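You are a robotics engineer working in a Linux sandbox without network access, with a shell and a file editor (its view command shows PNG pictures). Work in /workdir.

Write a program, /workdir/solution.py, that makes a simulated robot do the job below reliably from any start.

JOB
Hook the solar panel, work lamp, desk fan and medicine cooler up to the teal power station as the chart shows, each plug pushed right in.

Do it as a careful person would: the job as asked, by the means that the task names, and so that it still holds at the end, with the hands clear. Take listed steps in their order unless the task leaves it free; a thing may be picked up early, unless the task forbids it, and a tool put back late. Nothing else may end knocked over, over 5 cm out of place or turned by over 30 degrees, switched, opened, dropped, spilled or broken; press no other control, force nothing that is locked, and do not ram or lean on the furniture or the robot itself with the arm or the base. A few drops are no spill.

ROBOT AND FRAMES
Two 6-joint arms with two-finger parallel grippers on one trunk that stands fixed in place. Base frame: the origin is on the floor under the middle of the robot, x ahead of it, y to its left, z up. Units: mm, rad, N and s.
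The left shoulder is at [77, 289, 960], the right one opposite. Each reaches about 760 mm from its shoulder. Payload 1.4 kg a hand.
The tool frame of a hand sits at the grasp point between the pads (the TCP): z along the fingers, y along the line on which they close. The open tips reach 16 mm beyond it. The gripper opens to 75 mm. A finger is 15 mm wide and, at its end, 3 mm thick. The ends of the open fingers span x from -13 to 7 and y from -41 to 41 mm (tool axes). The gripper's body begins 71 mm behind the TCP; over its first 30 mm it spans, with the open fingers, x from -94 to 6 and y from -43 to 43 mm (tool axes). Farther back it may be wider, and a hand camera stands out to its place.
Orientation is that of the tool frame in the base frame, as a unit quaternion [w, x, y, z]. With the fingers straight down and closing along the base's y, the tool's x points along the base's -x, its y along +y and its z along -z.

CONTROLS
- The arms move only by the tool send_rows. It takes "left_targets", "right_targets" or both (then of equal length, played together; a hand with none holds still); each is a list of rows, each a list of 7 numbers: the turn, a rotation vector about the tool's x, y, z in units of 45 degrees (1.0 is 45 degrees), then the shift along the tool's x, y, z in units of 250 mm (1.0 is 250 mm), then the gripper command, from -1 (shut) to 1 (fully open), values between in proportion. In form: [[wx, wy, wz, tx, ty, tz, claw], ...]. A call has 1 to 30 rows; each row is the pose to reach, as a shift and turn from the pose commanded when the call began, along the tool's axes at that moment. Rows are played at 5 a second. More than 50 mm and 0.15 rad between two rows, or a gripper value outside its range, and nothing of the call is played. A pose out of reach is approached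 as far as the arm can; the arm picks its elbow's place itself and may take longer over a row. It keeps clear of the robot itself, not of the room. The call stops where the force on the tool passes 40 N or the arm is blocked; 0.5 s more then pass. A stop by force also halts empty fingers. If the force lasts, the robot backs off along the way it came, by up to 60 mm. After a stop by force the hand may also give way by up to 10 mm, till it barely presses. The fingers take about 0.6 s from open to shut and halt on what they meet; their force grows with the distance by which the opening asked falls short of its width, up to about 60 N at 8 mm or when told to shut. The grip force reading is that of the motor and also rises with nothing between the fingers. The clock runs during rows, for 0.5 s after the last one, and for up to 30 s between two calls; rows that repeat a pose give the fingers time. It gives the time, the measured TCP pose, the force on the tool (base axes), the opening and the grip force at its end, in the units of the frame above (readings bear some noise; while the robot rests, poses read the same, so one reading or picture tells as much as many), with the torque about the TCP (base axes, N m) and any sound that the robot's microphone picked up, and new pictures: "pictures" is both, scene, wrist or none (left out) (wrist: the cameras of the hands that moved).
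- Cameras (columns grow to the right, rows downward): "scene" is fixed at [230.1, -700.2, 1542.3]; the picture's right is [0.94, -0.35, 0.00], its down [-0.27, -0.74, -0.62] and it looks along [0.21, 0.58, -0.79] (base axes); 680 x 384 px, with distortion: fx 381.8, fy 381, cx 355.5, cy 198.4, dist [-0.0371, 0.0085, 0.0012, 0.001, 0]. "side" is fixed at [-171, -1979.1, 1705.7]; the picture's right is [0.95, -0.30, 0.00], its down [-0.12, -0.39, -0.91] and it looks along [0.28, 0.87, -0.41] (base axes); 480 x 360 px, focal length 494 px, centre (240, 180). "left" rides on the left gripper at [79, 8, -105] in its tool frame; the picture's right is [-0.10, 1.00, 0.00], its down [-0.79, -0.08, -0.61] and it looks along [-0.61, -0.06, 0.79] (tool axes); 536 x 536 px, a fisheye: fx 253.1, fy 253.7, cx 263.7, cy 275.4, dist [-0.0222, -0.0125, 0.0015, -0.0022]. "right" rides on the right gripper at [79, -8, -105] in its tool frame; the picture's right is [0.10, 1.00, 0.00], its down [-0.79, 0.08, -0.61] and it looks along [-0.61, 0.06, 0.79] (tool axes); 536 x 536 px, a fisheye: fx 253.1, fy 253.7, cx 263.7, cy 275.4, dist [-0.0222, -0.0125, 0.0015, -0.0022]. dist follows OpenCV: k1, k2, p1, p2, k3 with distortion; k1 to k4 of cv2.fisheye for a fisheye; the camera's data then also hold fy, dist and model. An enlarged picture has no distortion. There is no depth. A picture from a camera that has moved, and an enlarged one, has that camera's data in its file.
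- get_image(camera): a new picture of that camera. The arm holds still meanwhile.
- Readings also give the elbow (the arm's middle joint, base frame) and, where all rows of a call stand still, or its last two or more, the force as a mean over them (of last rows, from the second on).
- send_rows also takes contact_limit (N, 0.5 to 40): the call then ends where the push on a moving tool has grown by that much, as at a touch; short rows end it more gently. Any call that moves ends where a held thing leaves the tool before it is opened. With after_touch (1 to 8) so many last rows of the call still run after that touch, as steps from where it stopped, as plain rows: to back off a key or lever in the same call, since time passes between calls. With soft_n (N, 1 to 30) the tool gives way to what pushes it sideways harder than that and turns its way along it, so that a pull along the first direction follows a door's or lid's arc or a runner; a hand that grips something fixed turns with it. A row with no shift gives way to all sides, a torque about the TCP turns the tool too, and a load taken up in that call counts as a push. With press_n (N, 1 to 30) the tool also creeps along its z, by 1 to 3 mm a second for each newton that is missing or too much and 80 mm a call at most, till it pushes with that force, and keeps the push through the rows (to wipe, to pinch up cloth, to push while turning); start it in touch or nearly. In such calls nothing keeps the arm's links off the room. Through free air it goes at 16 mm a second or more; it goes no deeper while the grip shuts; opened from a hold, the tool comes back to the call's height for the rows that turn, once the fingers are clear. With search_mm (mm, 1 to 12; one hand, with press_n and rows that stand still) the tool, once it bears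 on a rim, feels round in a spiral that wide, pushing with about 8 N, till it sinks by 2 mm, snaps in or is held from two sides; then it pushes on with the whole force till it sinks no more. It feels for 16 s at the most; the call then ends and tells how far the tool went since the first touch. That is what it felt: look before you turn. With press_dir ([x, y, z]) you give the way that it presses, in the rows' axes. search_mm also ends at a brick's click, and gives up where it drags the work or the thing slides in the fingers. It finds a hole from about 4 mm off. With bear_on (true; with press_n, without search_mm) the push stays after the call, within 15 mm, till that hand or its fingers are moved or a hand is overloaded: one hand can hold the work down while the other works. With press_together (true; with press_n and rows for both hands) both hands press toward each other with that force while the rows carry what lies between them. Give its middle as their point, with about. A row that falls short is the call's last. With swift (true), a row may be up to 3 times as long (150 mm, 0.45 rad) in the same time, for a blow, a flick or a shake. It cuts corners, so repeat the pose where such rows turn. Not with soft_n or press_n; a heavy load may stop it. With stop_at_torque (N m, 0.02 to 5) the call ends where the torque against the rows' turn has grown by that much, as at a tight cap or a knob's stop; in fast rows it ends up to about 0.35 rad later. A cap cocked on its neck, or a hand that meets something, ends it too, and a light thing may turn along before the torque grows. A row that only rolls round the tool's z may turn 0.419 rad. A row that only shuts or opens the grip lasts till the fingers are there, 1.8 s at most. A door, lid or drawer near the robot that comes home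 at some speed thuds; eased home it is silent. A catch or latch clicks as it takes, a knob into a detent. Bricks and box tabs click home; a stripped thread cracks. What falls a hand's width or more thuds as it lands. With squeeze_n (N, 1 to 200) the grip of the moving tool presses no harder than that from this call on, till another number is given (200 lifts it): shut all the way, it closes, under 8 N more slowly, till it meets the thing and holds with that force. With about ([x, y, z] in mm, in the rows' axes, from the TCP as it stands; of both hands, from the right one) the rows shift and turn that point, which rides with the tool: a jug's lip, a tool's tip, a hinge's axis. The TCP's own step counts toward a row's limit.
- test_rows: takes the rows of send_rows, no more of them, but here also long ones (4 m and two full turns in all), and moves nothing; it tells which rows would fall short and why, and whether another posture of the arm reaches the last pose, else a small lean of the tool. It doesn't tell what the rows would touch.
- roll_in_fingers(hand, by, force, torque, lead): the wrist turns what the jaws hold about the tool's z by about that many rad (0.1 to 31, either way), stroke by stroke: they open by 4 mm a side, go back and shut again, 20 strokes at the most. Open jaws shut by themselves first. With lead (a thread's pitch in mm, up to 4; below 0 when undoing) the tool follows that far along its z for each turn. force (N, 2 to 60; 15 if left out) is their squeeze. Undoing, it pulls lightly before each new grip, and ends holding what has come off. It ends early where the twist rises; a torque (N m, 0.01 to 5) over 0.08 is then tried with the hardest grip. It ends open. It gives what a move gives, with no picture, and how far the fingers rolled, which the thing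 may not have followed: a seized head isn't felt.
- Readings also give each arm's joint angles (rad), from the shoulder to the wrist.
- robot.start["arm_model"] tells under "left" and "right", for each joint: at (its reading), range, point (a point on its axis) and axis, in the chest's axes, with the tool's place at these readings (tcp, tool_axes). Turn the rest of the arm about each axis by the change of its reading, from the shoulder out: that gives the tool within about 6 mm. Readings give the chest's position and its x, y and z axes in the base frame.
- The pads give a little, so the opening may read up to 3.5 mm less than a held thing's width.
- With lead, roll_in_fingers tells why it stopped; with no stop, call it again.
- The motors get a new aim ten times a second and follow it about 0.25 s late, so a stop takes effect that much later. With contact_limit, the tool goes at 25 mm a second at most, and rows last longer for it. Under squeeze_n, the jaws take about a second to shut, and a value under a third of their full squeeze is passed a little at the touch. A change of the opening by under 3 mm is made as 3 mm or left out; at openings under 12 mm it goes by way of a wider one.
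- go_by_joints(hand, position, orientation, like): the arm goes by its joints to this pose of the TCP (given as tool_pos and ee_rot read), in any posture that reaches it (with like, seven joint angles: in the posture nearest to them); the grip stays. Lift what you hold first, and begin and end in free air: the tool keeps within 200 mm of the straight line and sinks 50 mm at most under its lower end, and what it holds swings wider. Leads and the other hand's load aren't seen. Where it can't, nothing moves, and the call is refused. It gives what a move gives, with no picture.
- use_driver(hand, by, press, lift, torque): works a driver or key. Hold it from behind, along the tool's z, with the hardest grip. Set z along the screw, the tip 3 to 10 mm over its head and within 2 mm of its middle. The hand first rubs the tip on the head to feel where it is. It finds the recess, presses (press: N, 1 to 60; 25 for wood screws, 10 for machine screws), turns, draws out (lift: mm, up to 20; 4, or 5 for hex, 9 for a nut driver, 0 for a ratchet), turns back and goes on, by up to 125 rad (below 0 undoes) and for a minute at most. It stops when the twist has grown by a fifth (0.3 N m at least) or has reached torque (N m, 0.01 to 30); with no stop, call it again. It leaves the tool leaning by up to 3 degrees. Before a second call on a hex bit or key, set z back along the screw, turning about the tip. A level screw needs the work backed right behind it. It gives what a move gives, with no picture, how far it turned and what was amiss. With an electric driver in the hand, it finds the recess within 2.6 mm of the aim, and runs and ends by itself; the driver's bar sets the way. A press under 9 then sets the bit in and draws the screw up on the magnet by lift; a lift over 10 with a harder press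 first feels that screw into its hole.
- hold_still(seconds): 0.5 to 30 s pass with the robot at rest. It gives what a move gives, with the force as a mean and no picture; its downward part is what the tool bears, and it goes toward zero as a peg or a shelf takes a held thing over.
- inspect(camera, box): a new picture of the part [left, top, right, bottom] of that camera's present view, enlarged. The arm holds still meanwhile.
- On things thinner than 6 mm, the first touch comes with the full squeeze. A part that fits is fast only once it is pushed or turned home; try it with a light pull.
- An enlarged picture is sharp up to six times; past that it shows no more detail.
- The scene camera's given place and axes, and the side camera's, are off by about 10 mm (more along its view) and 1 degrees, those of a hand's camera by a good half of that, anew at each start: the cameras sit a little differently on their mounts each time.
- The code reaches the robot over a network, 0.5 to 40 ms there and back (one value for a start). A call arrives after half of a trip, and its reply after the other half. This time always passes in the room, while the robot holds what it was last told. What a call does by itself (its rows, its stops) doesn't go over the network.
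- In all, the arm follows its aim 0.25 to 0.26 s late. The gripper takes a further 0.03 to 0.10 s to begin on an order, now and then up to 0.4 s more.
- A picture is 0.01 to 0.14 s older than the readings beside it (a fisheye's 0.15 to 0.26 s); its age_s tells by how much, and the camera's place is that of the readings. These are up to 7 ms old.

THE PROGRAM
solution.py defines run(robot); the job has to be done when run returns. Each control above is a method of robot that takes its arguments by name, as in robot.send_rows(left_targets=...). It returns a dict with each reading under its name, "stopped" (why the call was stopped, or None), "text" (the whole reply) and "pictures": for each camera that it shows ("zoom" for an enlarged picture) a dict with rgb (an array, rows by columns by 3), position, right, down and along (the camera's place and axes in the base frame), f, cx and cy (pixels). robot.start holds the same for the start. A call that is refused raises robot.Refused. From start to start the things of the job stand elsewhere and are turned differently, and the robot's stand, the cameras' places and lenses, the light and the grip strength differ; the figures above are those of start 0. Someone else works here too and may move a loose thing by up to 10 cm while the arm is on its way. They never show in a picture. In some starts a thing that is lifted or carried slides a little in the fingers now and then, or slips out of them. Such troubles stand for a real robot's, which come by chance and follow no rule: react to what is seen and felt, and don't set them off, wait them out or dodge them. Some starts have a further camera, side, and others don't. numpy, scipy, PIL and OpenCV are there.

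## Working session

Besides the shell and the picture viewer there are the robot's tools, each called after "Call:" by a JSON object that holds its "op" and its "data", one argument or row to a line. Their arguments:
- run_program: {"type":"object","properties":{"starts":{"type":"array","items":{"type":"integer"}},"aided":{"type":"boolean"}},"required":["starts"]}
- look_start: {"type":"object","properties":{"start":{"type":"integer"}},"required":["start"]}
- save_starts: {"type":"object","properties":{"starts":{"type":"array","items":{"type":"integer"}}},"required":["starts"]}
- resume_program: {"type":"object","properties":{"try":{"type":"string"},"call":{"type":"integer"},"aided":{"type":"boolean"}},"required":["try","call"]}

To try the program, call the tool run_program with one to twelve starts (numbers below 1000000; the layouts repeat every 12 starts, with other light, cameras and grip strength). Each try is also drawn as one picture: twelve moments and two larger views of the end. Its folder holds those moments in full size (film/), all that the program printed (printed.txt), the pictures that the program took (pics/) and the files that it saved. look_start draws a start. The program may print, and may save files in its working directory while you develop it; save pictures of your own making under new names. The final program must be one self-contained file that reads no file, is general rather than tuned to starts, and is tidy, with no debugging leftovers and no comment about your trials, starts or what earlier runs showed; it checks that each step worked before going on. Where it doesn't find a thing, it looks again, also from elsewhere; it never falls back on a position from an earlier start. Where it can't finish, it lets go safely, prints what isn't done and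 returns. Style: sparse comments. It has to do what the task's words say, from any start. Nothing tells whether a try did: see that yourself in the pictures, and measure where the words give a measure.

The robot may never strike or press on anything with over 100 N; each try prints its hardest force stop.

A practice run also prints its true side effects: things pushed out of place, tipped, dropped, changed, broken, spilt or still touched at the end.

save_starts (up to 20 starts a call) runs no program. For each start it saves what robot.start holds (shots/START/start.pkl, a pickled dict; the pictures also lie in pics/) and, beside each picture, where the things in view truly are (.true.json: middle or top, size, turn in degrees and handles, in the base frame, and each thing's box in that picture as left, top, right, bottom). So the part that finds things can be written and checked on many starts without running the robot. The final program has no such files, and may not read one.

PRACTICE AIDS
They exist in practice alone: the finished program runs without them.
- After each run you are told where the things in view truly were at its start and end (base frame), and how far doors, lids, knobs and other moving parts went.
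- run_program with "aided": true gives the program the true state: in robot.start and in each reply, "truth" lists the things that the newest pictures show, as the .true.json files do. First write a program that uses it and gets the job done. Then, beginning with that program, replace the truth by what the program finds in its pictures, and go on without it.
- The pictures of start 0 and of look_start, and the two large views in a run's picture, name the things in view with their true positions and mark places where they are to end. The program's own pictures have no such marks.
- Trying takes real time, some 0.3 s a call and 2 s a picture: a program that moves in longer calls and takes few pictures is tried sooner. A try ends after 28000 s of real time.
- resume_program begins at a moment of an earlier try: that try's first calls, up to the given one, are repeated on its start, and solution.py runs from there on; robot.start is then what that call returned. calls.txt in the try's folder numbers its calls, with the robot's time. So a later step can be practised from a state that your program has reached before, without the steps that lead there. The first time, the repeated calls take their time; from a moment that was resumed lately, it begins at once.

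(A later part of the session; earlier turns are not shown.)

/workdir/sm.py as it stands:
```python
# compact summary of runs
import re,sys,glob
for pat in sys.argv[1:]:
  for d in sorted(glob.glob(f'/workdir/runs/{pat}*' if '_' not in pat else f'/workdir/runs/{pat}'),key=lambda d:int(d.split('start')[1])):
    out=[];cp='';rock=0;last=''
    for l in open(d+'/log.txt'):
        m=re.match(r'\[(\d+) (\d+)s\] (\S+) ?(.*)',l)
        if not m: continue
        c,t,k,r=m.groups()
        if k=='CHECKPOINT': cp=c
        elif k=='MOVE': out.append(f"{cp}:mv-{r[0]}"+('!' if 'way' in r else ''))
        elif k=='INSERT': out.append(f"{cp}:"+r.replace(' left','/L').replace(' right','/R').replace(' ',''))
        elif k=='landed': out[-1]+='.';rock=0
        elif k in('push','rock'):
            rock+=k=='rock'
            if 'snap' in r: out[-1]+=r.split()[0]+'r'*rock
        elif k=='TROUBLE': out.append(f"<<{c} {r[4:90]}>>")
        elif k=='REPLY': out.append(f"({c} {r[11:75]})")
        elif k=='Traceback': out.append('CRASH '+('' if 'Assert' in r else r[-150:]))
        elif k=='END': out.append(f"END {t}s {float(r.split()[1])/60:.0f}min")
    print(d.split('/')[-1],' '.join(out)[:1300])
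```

Call:
{"op": "run_program", "data": {
  "starts": [3,4,7,9,10]
}}

```text
start 3: the program ran to its end; ended at 396 s after 200 calls; force stops 0; side effects: none; picture: runs/021_start3/film.png
truly, at the start (base frame, mm): yellow lead middle [377.0, -285.0, 744.0]; yellow round plug middle [402.0, -98.0, 748.0], turned -7.0 degrees; yellow round plug middle [353.0, -473.0, 748.0], turned 172.0 degrees; white lead middle [444.0, -301.0, 744.0]; white slim plug middle [438.0, -114.0, 747.0], turned 2.0 degrees; white wide plug middle [449.0, -490.0, 747.0], turned -178.0 degrees; blue lead middle [446.0, 141.0, 744.0]; blue wide plug middle [439.0, 330.0, 747.0], turned 2.0 degrees; blue slim plug middle [452.0, -47.0, 747.0], turned -178.0 degrees; red lead middle [350.0, 143.0, 744.0]; red round plug middle [359.0, 332.0, 748.0], turned -3.0 degrees; red round plug middle [341.0, -46.0, 748.0], turned 177.0 degrees; desk fan middle [579.0, -260.0, 827.0], turned -89.0 degrees; teal power station middle [599.0, -74.0, 819.0], turned -95.0 degrees; medicine cooler middle [603.0, -412.0, 804.0], turned -96.0 degrees; work lamp middle [570.0, 103.0, 814.0], turned -90.0 degrees
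truly, at the end (base frame, mm): yellow lead middle [429.0, 150.0, 759.0]; yellow round plug middle [506.0, 228.0, 780.0], turned -95.0 degrees; yellow round plug middle [525.0, 8.0, 780.0], turned -95.0 degrees; white lead middle [444.0, -301.0, 744.0]; white slim plug middle [438.0, -114.0, 747.0], turned 2.0 degrees; white wide plug middle [449.0, -490.0, 747.0], turned -178.0 degrees; blue lead middle [446.0, 141.0, 744.0]; blue wide plug middle [439.0, 330.0, 747.0], turned 2.0 degrees; blue slim plug middle [452.0, -47.0, 747.0], turned -178.0 degrees; red lead middle [350.0, 143.0, 744.0]; red round plug middle [359.0, 332.0, 748.0], turned -3.0 degrees; red round plug middle [340.0, -45.0, 748.0], turned 177.0 degrees; work lamp middle [570.0, 103.0, 814.0], turned -90.0 degrees; teal power station middle [599.0, -74.0, 819.0], turned -95.0 degrees; solar panel middle [610.0, 250.0, 883.0], turned -95.0 degrees; desk fan middle [579.0, -260.0, 827.0], turned -89.0 degrees

start 4: the program ran to its end; ended at 438 s after 231 calls; force stops 0; side effects: none; picture: runs/021_start4/film.png
truly, at the start (base frame, mm): yellow lead middle [391.0, -158.0, 748.0]; yellow round plug middle [410.0, 29.0, 748.0], turned -5.0 degrees; yellow round plug middle [381.0, -349.0, 748.0], turned 179.0 degrees; white lead middle [380.0, -249.0, 744.0]; white slim plug middle [395.0, -65.0, 747.0], turned -6.0 degrees; white wide plug middle [374.0, -438.0, 747.0], turned 177.0 degrees; blue lead middle [347.0, 93.0, 744.0]; blue wide plug middle [340.0, 284.0, 747.0], turned 1.0 degrees; blue slim plug middle [347.0, -94.0, 747.0], turned 179.0 degrees; red lead middle [383.0, 170.0, 746.0]; red round plug middle [405.0, 354.0, 748.0], turned -8.0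 degrees; red round plug middle [349.0, -8.0, 748.0], turned 165.0 degrees; desk fan middle [560.0, -202.0, 827.0], turned -98.0 degrees; work lamp middle [533.0, 157.0, 814.0], turned -88.0 degrees; teal power station middle [542.0, -14.0, 819.0], turned -88.0 degrees; medicine cooler middle [584.0, -356.0, 804.0], turned -93.0 degrees
truly, at the end (base frame, mm): yellow lead middle [405.0, 201.0, 760.0]; yellow round plug middle [523.0, 273.0, 779.0], turned -80.0 degrees; yellow round plug middle [460.0, 59.0, 779.0], turned -87.0 degrees; white lead middle [380.0, -249.0, 744.0]; white slim plug middle [395.0, -65.0, 747.0], turned -6.0 degrees; white wide plug middle [374.0, -438.0, 747.0], turned 177.0 degrees; blue lead middle [346.0, 94.0, 744.0]; blue wide plug middle [340.0, 284.0, 747.0], turned 1.0 degrees; blue slim plug middle [333.0, -86.0, 747.0], turned 172.0 degrees; red lead middle [383.0, 170.0, 745.0]; red round plug middle [405.0, 354.0, 749.0], turned -8.0 degrees; red round plug middle [346.0, -6.0, 749.0], turned 161.0 degrees; teal power station middle [542.0, -14.0, 819.0], turned -88.0 degrees; work lamp middle [533.0, 157.0, 814.0], turned -88.0 degrees; medicine cooler middle [584.0, -356.0, 804.0], turned -93.0 degrees; desk fan middle [560.0, -202.0, 827.0], turned -98.0 degrees

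start 7: the program ran to its end; ended at 401 s after 210 calls; force stops 0; side effects: none; picture: runs/021_start7/film.png
truly, at the start (base frame, mm): yellow lead middle [303.0, -356.0, 744.0]; yellow round plug middle [304.0, -167.0, 748.0], turned 0.0 degrees; yellow round plug middle [302.0, -546.0, 748.0], turned 180.0 degrees; white lead middle [402.0, -330.0, 744.0]; white slim plug middle [410.0, -143.0, 747.0], turned -2.0 degrees; white wide plug middle [395.0, -519.0, 747.0], turned 178.0 degrees; blue lead middle [367.0, 91.0, 744.0]; blue wide plug middle [363.0, 280.0, 747.0], turned 1.0 degrees; blue slim plug middle [370.0, -96.0, 747.0], turned -179.0 degrees; red lead middle [319.0, 59.0, 744.0]; red round plug middle [302.0, 247.0, 748.0], turned 5.0 degrees; red round plug middle [336.0, -130.0, 748.0], turned -175.0 degrees; desk fan middle [520.0, -310.0, 827.0], turned -90.0 degrees; work lamp middle [520.0, 53.0, 814.0], turned -90.0 degrees; medicine cooler middle [580.0, -457.0, 804.0], turned -83.0 degrees; teal power station middle [550.0, -130.0, 819.0], turned -88.0 degrees
truly, at the end (base frame, mm): yellow lead middle [394.0, 87.0, 760.0]; yellow round plug middle [491.0, 170.0, 780.0], turned -93.0 degrees; yellow round plug middle [468.0, -59.0, 779.0], turned -87.0 degrees; white lead middle [402.0, -330.0, 744.0]; white slim plug middle [410.0, -143.0, 747.0], turned -2.0 degrees; white wide plug middle [395.0, -519.0, 747.0], turned 178.0 degrees; blue lead middle [367.0, 91.0, 744.0]; blue wide plug middle [363.0, 280.0, 747.0], turned 1.0 degrees; blue slim plug middle [370.0, -96.0, 747.0], turned -179.0 degrees; red lead middle [319.0, 58.0, 744.0]; red round plug middle [298.0, 245.0, 749.0], turned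 9.0 degrees; red round plug middle [336.0, -130.0, 748.0], turned -175.0 degrees; teal power station middle [550.0, -130.0, 819.0], turned -88.0 degrees; work lamp middle [520.0, 53.0, 814.0], turned -90.0 degrees; desk fan middle [520.0, -310.0, 827.0], turned -90.0 degrees; solar panel middle [593.0, 195.0, 883.0], turned -93.0 degrees

start 9: the program ran to its end; ended at 443 s after 232 calls; force stops 0; side effects: none; picture: runs/021_start9/film.png
truly, at the start (base frame, mm): yellow lead middle [347.0, -347.0, 744.0]; yellow round plug middle [345.0, -158.0, 748.0], turned 1.0 degrees; yellow round plug middle [350.0, -537.0, 748.0], turned -179.0 degrees; white lead middle [414.0, -344.0, 744.0]; white slim plug middle [411.0, -156.0, 747.0], turned 1.0 degrees; white wide plug middle [417.0, -533.0, 747.0], turned -179.0 degrees; blue lead middle [466.0, 102.0, 744.0]; blue wide plug middle [468.0, 291.0, 747.0], turned -1.0 degrees; blue slim plug middle [464.0, -86.0, 747.0], turned 179.0 degrees; red lead middle [387.0, 102.0, 744.0]; red round plug middle [380.0, 291.0, 748.0], turned 2.0 degrees; red round plug middle [393.0, -87.0, 748.0], turned -178.0 degrees; desk fan middle [564.0, -309.0, 827.0], turned -89.0 degrees; work lamp middle [607.0, 52.0, 814.0], turned -95.0 degrees; teal power station middle [616.0, -126.0, 819.0], turned -90.0 degrees; medicine cooler middle [600.0, -453.0, 804.0], turned -90.0 degrees
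truly, at the end (base frame, mm): yellow lead middle [444.0, 82.0, 761.0]; yellow round plug middle [536.0, 161.0, 779.0], turned -74.0 degrees; yellow round plug middle [536.0, -51.0, 779.0], turned -90.0 degrees; white lead middle [414.0, -344.0, 744.0]; white slim plug middle [411.0, -156.0, 747.0], turned 1.0 degrees; white wide plug middle [417.0, -533.0, 747.0], turned -179.0 degrees; blue lead middle [466.0, 102.0, 744.0]; blue wide plug middle [468.0, 291.0, 747.0], turned -1.0 degrees; blue slim plug middle [464.0, -86.0, 747.0], turned 179.0 degrees; red lead middle [387.0, 102.0, 744.0]; red round plug middle [380.0, 291.0, 748.0], turned 2.0 degrees; red round plug middle [394.0, -87.0, 748.0], turned -178.0 degrees; teal power station middle [616.0, -126.0, 819.0], turned -90.0 degrees; work lamp middle [607.0, 52.0, 814.0], turned -95.0 degrees; desk fan middle [564.0, -309.0, 827.0], turned -89.0 degrees; solar panel middle [625.0, 219.0, 883.0], turned -73.0 degrees

start 10: the program ran to its end; ended at 508 s after 265 calls; force stops 0; side effects: none; picture: runs/021_start10/film.png
truly, at the start (base frame, mm): yellow lead middle [346.0, -177.0, 744.0]; yellow round plug middle [337.0, 12.0, 748.0], turned 3.0 degrees; yellow round plug middle [355.0, -366.0, 748.0], turned -177.0 degrees; white lead middle [450.0, -189.0, 744.0]; white slim plug middle [439.0, -1.0, 747.0], turned 3.0 degrees; white wide plug middle [460.0, -377.0, 747.0], turned -177.0 degrees; blue lead middle [449.0, 248.0, 744.0]; blue wide plug middle [459.0, 436.0, 747.0], turned -3.0 degrees; blue slim plug middle [438.0, 60.0, 747.0], turned 177.0 degrees; red lead middle [368.0, 194.0, 744.0]; red round plug middle [355.0, 383.0, 748.0], turned 4.0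 degrees; red round plug middle [381.0, 5.0, 748.0], turned -176.0 degrees; desk fan middle [586.0, -154.0, 827.0], turned -88.0 degrees; work lamp middle [570.0, 203.0, 814.0], turned -90.0 degrees; teal power station middle [588.0, 32.0, 819.0], turned -86.0 degrees; medicine cooler middle [611.0, -310.0, 804.0], turned -91.0 degrees
truly, at the end (base frame, mm): yellow lead middle [414.0, 242.0, 760.0]; yellow round plug middle [501.0, 336.0, 779.0], turned -90.0 degrees; yellow round plug middle [503.0, 100.0, 780.0], turned -86.0 degrees; white lead middle [450.0, -189.0, 744.0]; white slim plug middle [439.0, -1.0, 747.0], turned 3.0 degrees; white wide plug middle [460.0, -377.0, 747.0], turned -177.0 degrees; blue lead middle [449.0, 248.0, 744.0]; blue wide plug middle [459.0, 436.0, 747.0], turned -3.0 degrees; blue slim plug middle [438.0, 60.0, 747.0], turned 177.0 degrees; red lead middle [368.0, 194.0, 744.0]; red round plug middle [355.0, 383.0, 748.0], turned 4.0 degrees; red round plug middle [381.0, 5.0, 749.0], turned -176.0 degrees; teal power station middle [588.0, 32.0, 819.0], turned -86.0 degrees; work lamp middle [570.0, 203.0, 814.0], turned -90.0 degrees; gauze box middle [410.0, -535.0, 759.0], turned 3.0 degrees; desk fan middle [586.0, -154.0, 827.0], turned -88.0 degrees
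```

```bash
cd /workdir && ls && wc -l src/* && python3 sm.py 021 | head -60
```

```text
build.py
cal
dev.py
e1.py
e2.py
e3.py
e4.py
e5.py
e6.py
e7.py
ed.py
ex.py
last.sh
lg.sh
lib.py
ls.py
mkcal.py
mont.py
old
p.py
pc.py
pics
runs
sh.py
shots
side.py
sm.py
solution.py
src
start0
t2.py
t3.py
t4.py
t5.py
t6.py
t7.py
t8.py
t9.py
top.py
v
  173 src/a_geo.py
  275 src/b_arm.py
  205 src/c_calib.py
  145 src/d_plugs.py
  187 src/e_sockets.py
  493 src/f_job.py
 1478 total
021_start3 62:mv-y 86:SOLAROUT/L.19rrrr 135:mv-y 157:SOLARIN/L.19rrr END 396s 7min
021_start4 62:mv-y 85:SOLAROUT/L.23rrrrrrrrrr 150:mv-y 172:SOLARIN/L.19rrrrrrrr END 438s 9min
021_start7 62:mv-y 85:mv-y 110:SOLAROUT/L.17r 152:SOLARIN/L.21rrrrrrr END 401s 8min
021_start9 62:mv-y 85:SOLAROUT/L.19rrrrrrr 146:SOLARIN/L.15rrrrrrrrrrrrrrrr END 443s 9min
021_start10 62:mv-y 87:SOLAROUT/L.17rrrrrrrrrrrrrrrrrrrrrrrrrrrrr 205:mv-y 225:SOLARIN/L.15r END 508s 11min
```

```bash
cd /workdir && cat build.py && cat e4.py && cat src/f_job.py
```

```text
import sys, glob, re
src = '\n'.join(open(f).read().rstrip('\n') + '\n\n' for f in sorted(glob.glob('/workdir/src/*.py'))).rstrip('\n') + '\n'
if sys.argv[1] == 'final':
    src = ''.join(l for l in src.splitlines(True) if not re.match(r'\s*(log|keep|checkpoint)\(', l) and not l.rstrip().endswith('#dev'))
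else:
    src += '\n' + open('/workdir/dev.py').read() + f'\nARGS={sys.argv[2:]!r}\n' + open(sys.argv[1]).read()
compile(src, 'solution.py', 'exec')
open('/workdir/solution.py', 'w').write(src)
def run(robot):
    robot=Spy(robot);t=time.time()
    try:
        if ARGS:
            Arm.squeeze=200;job=restore(ARGS[0],int(ARGS[1]),robot)
        else:
            keep('start',start=robot.start)
            job=Job(robot);job.prepare();checkpoint('prepared',job)
        if job.station.pose is None: job.find_devices(list(job.devices.values()))
        job.work()
        for a in job.arms: job.travel_alone(a,parking(a),HIGH_Z)
        print('left:',[s.label for s in job.sockets if not s.done])
    except Exception: log(traceback.format_exc());print('CRASH')
    log('END real',time.time()-t)
# ---------------------------------------------------------------- the job

TILT = 48 * DEG  # the hand's body clears a device's front, and its camera the mat
PARTED = 32.0
CARRY_Z = MAT_Z + 70
HIGH_Z = MAT_Z + 160
SPAN = 398.0  # between a lead's plugs when one begins to drag the other
PUSHES = [6, 9, 12, 15, 17, 19, 21, 23, 25, 27, 29]
PECKS = [(0, 0), (0, 1.0), (1.2, -0.5), (-1.2, -0.5)]
ROCKING = np.array([(0, 0), (2.5, 0), (2.5, 0), (0.5, 1.2), (0.5, -1.2), (-1.5, 0), (0, 0), (0, 0)])  # nose down, left


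def grasp_of(kind, tilt=TILT, flip=0, roll=0.0, lift=0.7):
    """The hand's pose in the frame of a lying plug, its fingertips lift over the mat."""
    height = 5.5 * np.sin(tilt) + 15.7 * np.cos(tilt) + lift + 17 * abs(roll) - KINDS[kind][1] / 2
    middle = level([-BODY / 2, 0, 0], flip * np.pi) @ frame(axes=turn([roll, 0, 0]))
    return middle @ tool_at((-11 * np.sin(tilt), 0, height), 0, tilt)


def slanted(push):
    """The devices are light: a push that also bears down keeps them from sliding."""
    return np.array([push, 0, -max(min(push, 2), push - 7)])


def trail(tail, first, last):
    """Where a lead's tail comes to lie when its head is moved from first to last."""
    for head in np.linspace(first, last, 15):
        tail = head + unit(tail - head) * min(norm(tail - head), SPAN)
    return tail


class Job:
    def __init__(self, robot):
        self.arms = [Arm(robot, side) for side in ("left", "right")]
        self.devices = {name: Device(name) for name in DEVICES}
        self.station = self.devices["power station"]
        self.sockets = [Socket(label, self.devices[name], *rest) for label, name, *rest in CHART]
        self.area = self.top = self.open_ground = None
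        self.tilt = TILT

    def lead(self, colour):
        """A lead's sockets: the device's, then the station's."""
        return [socket for socket in self.sockets if socket.colour == colour]

    # ------------------------------------------------------------ moving

    def distance(self, points):
        return np.min([device.distance(points) for device in self.devices.values() if device.pose is not None]
                      + [np.full(points.shape[:-1], 200)], 0)

    def clearance(self, arm, pose):
        """From the hand at this pose, and from its wrist, to the nearest device."""
        wrist = arm.chain(arm.solve(frame(-arm.shift) @ pose))[1][3:5] + arm.shift
        distances = self.distance(np.vstack([wrist, carry(pose, hand_points(PARTED))]))
        return min(distances[:2].min() - WRIST_RADIUS, distances[2:].min())

    def can(self, arm, pose):
        return arm.room(pose) > 0.08 and all(arm.room(lifted) > 0.03 and self.clearance(arm, lifted) > 5
                                             for lifted in (pose, frame([0, 0, 55]) @ pose))

    def travel(self, arm, goal, height, **options):
        """Go to goal by way of this height, drawing back from the devices as far as it takes."""
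        for other in self.arms:
            if other is not arm and norm(other.pose[:3, 3] - parking(other)[:3, 3]) > 120:
                self.travel_alone(other, parking(other), HIGH_Z)
        self.travel_alone(arm, goal, height, **options)

    def travel_alone(self, arm, goal, height, **options):
        ends = [arm.pose, goal]
        margin = min(15, *(self.clearance(arm, pose) - 1 for pose in ends))
        room = min(0.15, *(arm.room(pose) - 0.02 for pose in ends))
        for back in (0, 20, 40, 70, 100):
            route = [frame([-back, 0, max(height - pose[2, 3], 0)]) @ pose for pose in ends] + [goal]
            poses = [pose for a, b in zip(ends[:1] + route, route) for pose in between(a, b, 20)]
            if all(self.clearance(arm, pose) > margin and arm.room(pose) > room for pose in poses):
                break
        arm.go(*route, **options)

    def nearer_arm(self, y):
        return self.arms[0] if y > 0 else self.arms[1]

    # ------------------------------------------------------------ looking

    def prepare(self):
        self.arms[1].go(parking(self.arms[1]))
        shots = tour(self.arms[0]) + tour(self.arms[1])
        [keep('tour', v, side=a.side) for a, v in shots]  #dev
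        calibrate(self.arms, shots)
        top = TopView([view for _, view in shots if view.pose[2, 2] < -0.7])
        places = [plug.middle[:2] for colour in TINTS for plug in top.plugs(colour)[:2]
                  if plug.score > (0.92 if colour == "white" else 0.85)]
        if len(places) < 3:
            raise Trouble("the leads were not found")
        places = [place for place in places if abs(place[0] - np.median(places, 0)[0]) < 120]
        self.area = np.array([np.min(places, 0), np.max(places, 0)])
        log('area', self.area.ravel(), len(places))
        for arm in self.arms:
            arm.opening = PARTED

    def find_devices(self, wanted):
        """Look along the row for these devices' sockets; a second time from other places."""
        spots = []
        for x, shift in ((self.area[0, 0] + 50, 0), (self.area[0, 0] + 10, 75)):
            posts = np.linspace(self.area[1, 1] - 100, self.area[0, 1] + 100, 5)
            if len(wanted) == 1 and wanted[0].pose is not None:
                posts = wanted[0].pose[1, 3] + np.array([50, -50])
            for y in posts + shift:
                arm = self.nearer_arm(y)
                self.travel(arm, tool_at((x, y, MAT_Z + 128), 0, 38 * DEG), MAT_Z + 128, settle=2)
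                view = arm.zoom(np.array([x + 160, y - shift / 2, SOCKET_Z]), 330)
                keep('front', view)
                spots += spot_sockets(view)
            missing = []
            for device in wanted:
                own = [spot for spot in spots if device is self.station or self.station.pose is None
                       or self.station.distance(spot[2]) > 25]
                if not device.place_by(own):
                    missing.append(device.name)
            if not missing:
                return
        raise Trouble("not found: " + ", ".join(missing))

    def look_from_above(self, x, y, z):
        arm = self.nearer_arm(y)
        pose = tool_at((x + 60, y, z), 0, 10 * DEG)
        while self.clearance(arm, pose) < 30 or arm.room(pose) < 0.25 < pose[0, 3] - x:
            pose[0, 3] -= 10
        self.travel(arm, pose, HIGH_Z, settle=2)
        return arm

    def survey(self, elsewhere):
        posts = np.linspace(self.area[1, 1] - 60, self.area[0, 1] + 60, 5 if elsewhere else 4)
        x = self.area[:, 0].mean() - (60 if elsewhere else 25)
        views = [self.look_from_above(x, y, MAT_Z + 200).look() for y in posts]
        self.top = TopView(views)
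        [keep('top', v) for v in views]  #dev
        fronts = sorted(tuple(carry(device.pose, [0, y, 0])[1::-1]) for device in self.devices.values()
                        for y in device.boxes[0][2:4])
        x, y, _ = self.top.grid.transpose(2, 0, 1)
        self.open_ground = (x < np.interp(y, *np.transpose(fronts)) - 4) & (x > self.area[0, 0] - 80)
        self.open_ground &= (y > self.area[0, 1] - 110) & (y < self.area[1, 1] + 110)

    def examine(self, plug):
        """The plug as a close look shows it, of the kind that fits best."""
        view = self.look_from_above(*plug.middle[:2], HIGH_Z).zoom(plug.middle, 110)
        near = TopView([view], plug.middle[:2] + [[-60], [60]])
        rough = near.plugs(plug.colour, norm(near.grid - plug.middle, axis=2) < 20) or [plug]
        guesses = [Plug(plug.colour, kind, lying(kind, rough[0].middle, heading_of(rough[0].pose)))
                   for kind in {socket.kind for socket in self.lead(plug.colour) if not socket.filled}]
        fits = [guess.fitted(view, [4.5, 2, 2, 0.3, 0.3]) for guess in guesses]
        best = max(fits, key=lambda fit: fit.score)
        beside = [(x, side * y, 0) for x in range(-22, -5, 2) for side in (1, -1)
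                  for y in np.arange(KINDS[best.kind][0] / 2 + 4, 21)]
        best.crowded = np.sum(near.at(near.others(plug.colour), carry(best.pose, beside)) > 0.6) > 5
        keep('plug', view, colour=plug.colour, kind=best.kind, pose=best.pose)
        log('examine', plug.colour, plug.middle[:2], plug.score, '->', best.middle, round(heading_of(best.pose) / DEG), rough[0].score, [(f.kind, round(f.score, 2)) for f in fits], 'crowded' * int(best.crowded))
        return best

    def loose_plugs(self, colour):
        """What the survey shows of a lead's loose plugs, best first."""
        seated = [carry(socket.pose, [-10, 0, -30]) for socket in self.lead(colour) if socket.filled]
        return [plug for plug in self.top.plugs(colour, self.open_ground)
                if all(norm(plug.middle - place) > 30 for place in seated)]

    def find_plugs(self, colour):
        found, count = [], sum(not socket.filled for socket in self.lead(colour))
        for rough in self.loose_plugs(colour):
            plug = self.examine(rough)
            if plug.score > 0.6 and all(norm(plug.middle - other.middle) > 10 for other in found):
                found.append(plug)
            if len(found) == count:
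                break
        if not found:
            raise Trouble(f"no loose {colour} plug was found")
        return found

    def measure(self, arm, socket):
        for _ in range(2):
            views = []
            for y in (90 * arm.sign, 0):
                self.travel(arm, socket.pose @ tool_at((-75, y, 60), 0, 40 * DEG), MAT_Z + 90, settle=2)
                views.insert(0, arm.zoom(socket.pose[:3, 3], 130))
                keep('face', views[0], label=socket.label, pose=socket.pose)
            if socket.measure(views):
                return
            self.find_devices([socket.device])
        raise Trouble(f"the socket {socket.label} was not found")

    def looks_empty(self, arm, socket):
        view = arm.zoom(socket.pose[:3, 3], 130)
        keep('check', view, S=socket.pose)
        return socket.ray_in(view, 5) is not None

    # ------------------------------------------------------------ planning

    def pushers(self, socket):
        """The arms that can push a plug into this socket, the better one first."""
        rooms = {arm: arm.room(socket.pose @ grasp_of(socket.kind), slanted(25)) for arm in self.arms}
        least = np.clip(max(rooms.values()), 0, 0.3)
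        return [arm for arm in sorted(rooms, key=rooms.get, reverse=True) if rooms[arm] >= least]

    def across(self, colour, place):
        """How far a place lies from the station's middle toward this lead's device."""
        middle = self.station.pose[1, 3]
        return (place[1] - middle) * np.sign(self.lead(colour)[0].pose[1, 3] - middle)

    def lane(self, socket, points):
        """Whether these points will lie under the cord from this socket."""
        x, y, _ = np.moveaxis(carry(inv(socket.pose), points), -1, 0)
        toward = np.sign(self.lead(socket.colour)[0].pose[1, 3] - self.station.pose[1, 3])
        return (np.abs(y - toward * (x / 25) ** 2) < 24) & (x > -190)

    def plan_move(self, plug, socket, tail, keep_free=None):
        """An arm, a grasp and a free spot to lay the plug on so that it can be taken to its socket from there."""
        lift = 3.0 if plug.crowded else 1.0
        grasps = [grasp_of(plug.kind, tilt * DEG, flip, roll * DEG, lift)
                  for roll in (0, 12, -12) for tilt in (0, 20, 40) for flip in (0, 1)]
        holds = [(arm, grasp) for grasp in grasps for arm in self.arms if self.can(arm, plug.pose @ grasp)]
        taken = self.top.others(plug.colour) > 0.6
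        if keep_free:
            taken |= self.lane(keep_free, self.top.grid)
        space = ndimage.distance_transform_edt(~taken & self.open_ground).astype(np.float32)
        anchors = [carry(other.pose, [-BODY / 2, 0, 0])[:2] for other in self.lead(plug.colour) if other.filled]
        here, options = plug.middle[:2], []
        others = [other.middle[:2] for colour in TINTS if colour != plug.colour
                  for other in self.loose_plugs(colour)[:2] if other.score > 0.7]
        (x0, y0), (x1, y1) = self.area + [[0, -25], [0, 25]]
        for spot in np.mgrid[x0:x1:12, y0:y1:61j].reshape(2, -1).T:
            backward = max((here - spot) @ plug.pose[:2, 0], 0)
            merit = min(self.top.at(space, spot), 40) - (0.1 if keep_free else 0.02) * norm(spot - here) - 0.1 * backward
            end = anchors[0] if anchors else here if tail is None else trail(tail.middle[:2], here, spot)
            if anchors and norm(spot - end) > SPAN - 50 or norm(spot - here) < 40 * plug.crowded:
                continue
            if tail is not None:
                merit += min(self.top.at(space, end), 40) + 0.6 * min(self.across(plug.colour, end) + 35, 0)
            cord = np.linspace(spot, here - 80 * plug.pose[:2, 0], 30)
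            merit -= sum(1.5 * max(35 - norm(cord - other, axis=1).min(), 0) for other in others)
            pulled = min(norm(spot - here) / 150, 1) * unit(spot - end) + 0.3 * plug.pose[:2, 0]
            for heading in np.arange(-120, 121, 15) * DEG:
                bend = wrap(heading - np.arctan2(pulled[1], pulled[0]))
                options.append((merit - 8 * bend ** 2, spot, heading))
        pushers = self.pushers(socket)
        for merit, spot, heading in sorted(options, key=lambda option: -option[0]) if holds else []:
            picks = [lying(plug.kind, spot, heading + swing * DEG) @ grasp_of(plug.kind) for swing in (-18, 18)]
            if keep_free or any(all(self.can(arm, pick) for pick in picks) for arm in pushers):
                pose = lying(plug.kind, spot, heading)
                for arm, grasp in holds:
                    swing = heading_of(pose @ grasp) - heading_of(plug.pose @ grasp)
                    if abs(swing) < 150 * DEG and self.can(arm, pose @ grasp):
                        log('plan', arm.side, 'to', spot, round(heading / DEG), 'merit', merit, 'tail', None if tail is None else trail(tail.middle[:2], here, spot), 'tool z', (plug.pose @ grasp)[:3, 2], len(holds))
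                        return arm, grasp, pose
        raise Trouble(f"the {plug.colour} plug lies out of reach")

    # ------------------------------------------------------------ handling

    def pick(self, arm, plug, grasp, flatten=False):
        goal = plug.pose @ grasp
        first = frame([0, 0, 3 * flatten]) @ goal
        arm.opening = KINDS[plug.kind][0] + 10 if plug.crowded else PARTED
        self.travel(arm, frame([0, 0, 45]) @ first, MAT_Z + 100)
        for learn in (0.9, 0.6, 0.6):
            arm.land(frame([0, 0, 18]) @ first, (0, 0, 20), 6, learn)
            if norm(arm.pose[:3, 3] - first[:3, 3] - [0, 0, 18]) < 2.5:
                break
        arm.land(first, (0, 0, 20), 6)
        log('down', carry(inv(plug.pose), arm.pose[:3, 3]) - grasp[:3, 3], gap_between(arm.pose, goal)[3:] / DEG)
        if arm.pose[2, 3] > first[2, 3] + 5:
            raise Trouble(f"something is in the way beside the {plug.colour} plug")
        if flatten:  # the cord may hold one end up: fingers that slide down its sides press the plug flat
            arm.grip(0, 4)
            arm.press([frame(np.r_[arm.pose[:2, 3], goal[2, 3]], goal[:3, :3])] * 2, plug.middle, (0, 0, -8))
            log('flat', carry(inv(plug.pose), arm.pose[:3, 3]) - grasp[:3, 3], gap_between(arm.pose, goal)[3:] / DEG, arm.force, arm.gap)
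        arm.grip(0)
        log('grip', arm.gap, gap_between(arm.pose, goal)[:3])
        if abs(arm.gap + 1 - KINDS[plug.kind][0]) > 1.3:
            raise Trouble(f"the fingers did not close on the {plug.colour} plug alone")
        hand = arm.pose
        x, _, z = carry(inv(hand), plug.pose[:3, 3])
        ahead = unit(hand[:3, :3].T @ plug.pose[:3, 0] * [1, 0, 1])
        left = np.array([0, np.sign(grasp[1, 1]), 0])
        arm.held = frame([x, 0, z], np.c_[ahead, left, np.cross(ahead, left)])

    def lay(self, arm, goal):
        self.travel(arm, frame([0, 0, 25]) @ goal, CARRY_Z, step=16)
        arm.land(frame([0, 0, 1]) @ goal, (0, 0, 20), 6)
        self.let_go(arm)

    def let_go(self, arm):
        arm.held = None
        arm.grip(PARTED)
        hand = arm.pose
        if hand[2, 3] < CARRY_Z:
            arm.go(frame(-18 * hand[:3, 2]) @ hand, frame([0, 0, 45] - 22 * hand[:3, 2]) @ hand, step=12)

    def sight(self, arm, socket, reach):
        """See how the plug sits in the fingers and where the socket is, in one picture."""
        view = arm.zoom(carry(socket.pose, [-20, 0, 4]), 110)
        hand = arm.pose
        plug = Plug(socket.colour, socket.kind, hand @ arm.held).fitted(view, [0.8, 0.4, 0.4, 3, 5], hand)
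        keep('own', view, colour=plug.colour, kind=plug.kind, pose=plug.pose, hand=hand, held=arm.held, S=socket.pose)
        log('sight', plug.score, gap_between(frame(), inv(plug.pose) @ hand @ arm.held) / [1, 1, 1, DEG, DEG, DEG])
        if plug.score < 0.55:
            raise Trouble(f"the {plug.colour} plug has slid in the fingers")
        arm.held = inv(hand) @ plug.pose
        if socket.follow(view, plug, reach) < 0.5:
            raise Trouble(f"the socket {socket.label} is not where it was")
        self.choose_tilt(arm, socket)

    def seat_pose(self, arm, socket, place, rock=(0, 0)):
        """The hand's pose with the plug's tip at this place in the socket's frame."""
        hand = tool_at((0, 0, 0), rock[1] * DEG, self.tilt - rock[0] * DEG)
        return socket.pose @ frame(place - carry(hand @ arm.held, [KINDS[socket.kind][2], 0, 0])) @ hand

    def choose_tilt(self, arm, socket):
        """A plug jams with its nose up, so hold it a little nose down if the device leaves the hand room."""
        level_tilt = TILT - np.arcsin((tool_at((0, 0, 0), 0, TILT) @ arm.held)[2, 0])
        if abs(level_tilt - TILT) < 16 * DEG:
            for self.tilt in level_tilt + np.array([-1.2, -0.4, 0.4, 1.2]) * DEG:
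                if self.clearance(arm, self.seat_pose(arm, socket, (KINDS[socket.kind][2], 0, 0))) > 0.5:
                    return
        raise Trouble(f"the {socket.colour} plug has turned in the fingers")

    def tip_place(self, arm, socket):
        return carry(inv(socket.pose) @ arm.pose @ arm.held, [KINDS[socket.kind][2], 0, 0])

    def approach(self, arm, socket, place, learn=0.0):
        """Bring the plug's tip along the socket's axis to this place. Returns by how much it missed sideways."""
        arm.land(self.seat_pose(arm, socket, place), -20 * socket.pose[:3, 0], learn=learn)
        log('rehearsal' if learn else 'approach', self.tip_place(arm, socket))
        return (self.tip_place(arm, socket) - place)[1:]

    def bear(self, arm, socket, push, rocking=((0, 0),)):
        tip = self.tip_place(arm, socket)
        goals = [self.seat_pose(arm, socket, tip, rock) for rock in rocking]
        return arm.press(goals, carry(socket.pose, tip), socket.pose[:3, :3] @ slanted(push))

    def push_home(self, arm, socket, most, sway=1.0):
        """Push harder step by step, and rock a plug that sticks. Returns how far it went in."""
        tips = []
        for push, rock in [(push, rock) for push in PUSHES if push <= most for rock in (False, True)]:
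            if rock and (len(tips) < 2 or push < 15 and tips[-1][0] > tips[-2][0] + 0.55):
                continue
            stop = self.bear(arm, socket, push, sway * ROCKING if rock else ROCKING[:1])
            tips.append(self.tip_place(arm, socket))
            log('rock' if rock else 'push', push, tips[-1], arm.force, arm.heard)
            gain = tips[-1] - tips[0]
            missed = not socket.filled and gain[0] < 1 and (push >= 15 or norm(gain[1:]) > 4)
            sagging = push >= 15 and tips[-1][2] < tips[-3][2] - 2
            if arm.snapped or stop or missed or sagging or norm(gain) > KINDS[socket.kind][2]:
                break
        for less in (push / 2, 0):
            self.bear(arm, socket, less)
        return gain[0]

    def comes_away(self, arm, socket):
        """Try the plug with a light pull; a hard one would drag the device along."""
        tip = self.tip_place(arm, socket)
        arm.press([self.seat_pose(arm, socket, tip - [back, 0, 0]) for back in (4, 8, 12, 12)], tip, np.zeros(3))
        log('drawn', self.tip_place(arm, socket) - tip)
        return self.tip_place(arm, socket)[0] < tip[0] - 4

    def regrip(self, arm, socket):
        """A plug that is part way in stays there. Take it anew, deeper in the fingers, where it cannot turn."""
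        x, y, _ = self.tip_place(arm, socket)
        grasp = frame([-1.5, 0, 0]) @ grasp_of(socket.kind, lift=-6)
        arm.held = None
        arm.grip(KINDS[socket.kind][0] + 10)
        arm.land(socket.pose @ frame([x - KINDS[socket.kind][2], y, 0]) @ grasp, (-10, 0, 10), 6)
        arm.held, self.tilt = inv(grasp), TILT - DEG
        arm.grip(0)
        log('regrip', (x, y), self.tip_place(arm, socket), arm.gap)

    def insert(self, arm, socket):
        self.tilt = TILT
        self.travel(arm, self.seat_pose(arm, socket, (-45, 0, 8)), CARRY_Z, step=16, settle=2)
        for peck in PECKS:
            self.sight(arm, socket, 7)
            for learn in (1.0, 0.6, 0.6):
                if norm(self.approach(arm, socket, (-4 - 6 * learn, *peck), learn)) < 1.5:
                    break
            self.sight(arm, socket, 3)
            self.approach(arm, socket, (-6, *peck), 0.5)
            arm.heard, miss = "", np.zeros(2)
            for _ in range(3):
                miss = self.approach(arm, socket, (2, *(peck - miss / 2))) - miss / 2
                if norm(miss) < 1.4:
                    break
            log('landed', peck, self.tip_place(arm, socket), gap_between(arm.pose, self.seat_pose(arm, socket, (0, 0, 0)))[3:] / DEG, 'tilt', self.tilt / DEG, 'clear', self.clearance(arm, self.seat_pose(arm, socket, (KINDS[socket.kind][2], 0, 0))))
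            gain = self.push_home(arm, socket, 19 if socket.kind == "round" else 25)
            if arm.snapped or gain > 2.5 or not self.comes_away(arm, socket):
                break
            arm.go(self.seat_pose(arm, socket, (-25, 0, 0)), step=5, settle=2)
        else:
            raise Trouble(f"the {socket.colour} plug did not go into {socket.label}")
        socket.filled = True
        try:
            for sway in (1, 1.5, 2, 1):
                if not arm.snapped:
                    self.regrip(arm, socket)
                    self.push_home(arm, socket, PUSHES[-1], sway)
        finally:
            self.let_go(arm)
            socket.filled = not self.looks_empty(arm, socket)
            socket.done = socket.filled and arm.snapped

    def free_hands(self):
        """Lay what a hand holds down flat, away from the devices, and lift the hand clear."""
        for arm in self.arms:
            if arm.held is not None:
                hand = arm.pose
                plug = hand @ arm.held
                flat = level([*plug[:2, 3], MAT_Z + 7], heading_of(plug)) @ inv(arm.held)
                goal = flat if flat[2, 2] < hand[2, 2] else frame([0, 0, MAT_Z + 17 - hand[2, 3]]) @ hand
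                goal[2, 3] = max(goal[2, 3], MAT_Z + 16)
                while self.clearance(arm, goal) < 60 and goal[0, 3] > self.area[0, 0]:
                    goal[0, 3] -= 5
                with suppress(Trouble):
                    arm.go(frame([0, 0, max(hand[2, 3] - goal[2, 3], 0)]) @ goal, goal, step=8, settle=1)
            if arm.opening < PARTED or arm.pose[2, 3] < CARRY_Z:
                with suppress(Trouble):
                    self.let_go(arm)

    # ------------------------------------------------------------ the steps

    def shift(self, plug, tail=None, keep_free=None):
        socket = next(socket for socket in self.lead(plug.colour) if socket.kind == plug.kind and not socket.filled)
        log('MOVE', plug.colour, plug.kind, 'in the way' * bool(keep_free))
        arm, grasp, pose = self.plan_move(plug, socket, tail, keep_free)
        self.pick(arm, plug, grasp)
        self.lay(arm, pose @ grasp)

    def in_the_way(self, socket):
        """Another lead's plug that the cord from this socket of the station would come to lie on."""
        for colour in {other.colour for other in self.sockets if not other.filled} - {socket.colour}:
            for rough in self.loose_plugs(colour)[:2]:
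                if socket.device is self.station and self.lane(socket, rough.middle):
                    plug = self.examine(rough)
                    if plug.score > 0.6:
                        return plug
        return None

    def advance(self, socket, history):
        """Do the next thing that this socket needs, and tell what that was."""
        self.survey(elsewhere=history.count("failed") % 2)
        plug = self.in_the_way(socket) if len(history) < 2 else None
        if plug:
            self.shift(plug, keep_free=socket)
            return "cleared"
        plugs = sorted(self.find_plugs(socket.colour), key=lambda plug: -self.across(plug.colour, plug.middle))
        if len(plugs) == 2 and self.across(socket.colour, plugs[1].middle) < -90 and history.count("brought") < 2:
            self.shift(*plugs)
            return "brought"
        plugs.sort(key=lambda plug: plug.kind != socket.kind)
        plug, grasp = plugs[0], grasp_of(socket.kind)
        if plug.kind != socket.kind:
            raise Trouble(f"the {socket.colour} lead's {socket.kind} plug was not found")
        arms = [arm for arm in self.pushers(socket) if self.can(arm, plug.pose @ grasp)]
        if not arms or history[-2:] == ["failed"] * 2 or plug.crowded and history[-1:] != ["moved"]:
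            self.shift(*plugs)
            return "moved"
        log('INSERT', socket.label, arms[0].side)
        self.measure(arms[0], socket)
        self.pick(arms[0], plug, grasp, flatten=True)
        self.insert(arms[0], socket)
        return "pushed"

    def connect(self, socket):
        history = []
        while not socket.filled and len(history) < 8:
            checkpoint(socket.label, self)
            try:
                history.append(self.advance(socket, history))
            except Trouble as trouble:
                log('TROUBLE', trouble)
                history.append("failed")
                self.free_hands()
                self.troubles = getattr(self, 'troubles', 0) + 1  #dev
                assert self.troubles < 5  #dev

    def recheck(self):
        for socket in sorted(self.sockets, key=lambda socket: socket.pose[1, 3]):
            if socket.done:
                arm = self.nearer_arm(socket.pose[1, 3])
                self.travel(arm, socket.pose @ tool_at((-80, 0, 70), 0, 40 * DEG), MAT_Z + 100, settle=2)
                socket.filled = socket.done = not self.looks_empty(arm, socket)

    def work(self):
        for _ in range(2):
            for socket in self.sockets:
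                self.connect(socket)
            self.recheck()
            if all(socket.done for socket in self.sockets):
                return
```

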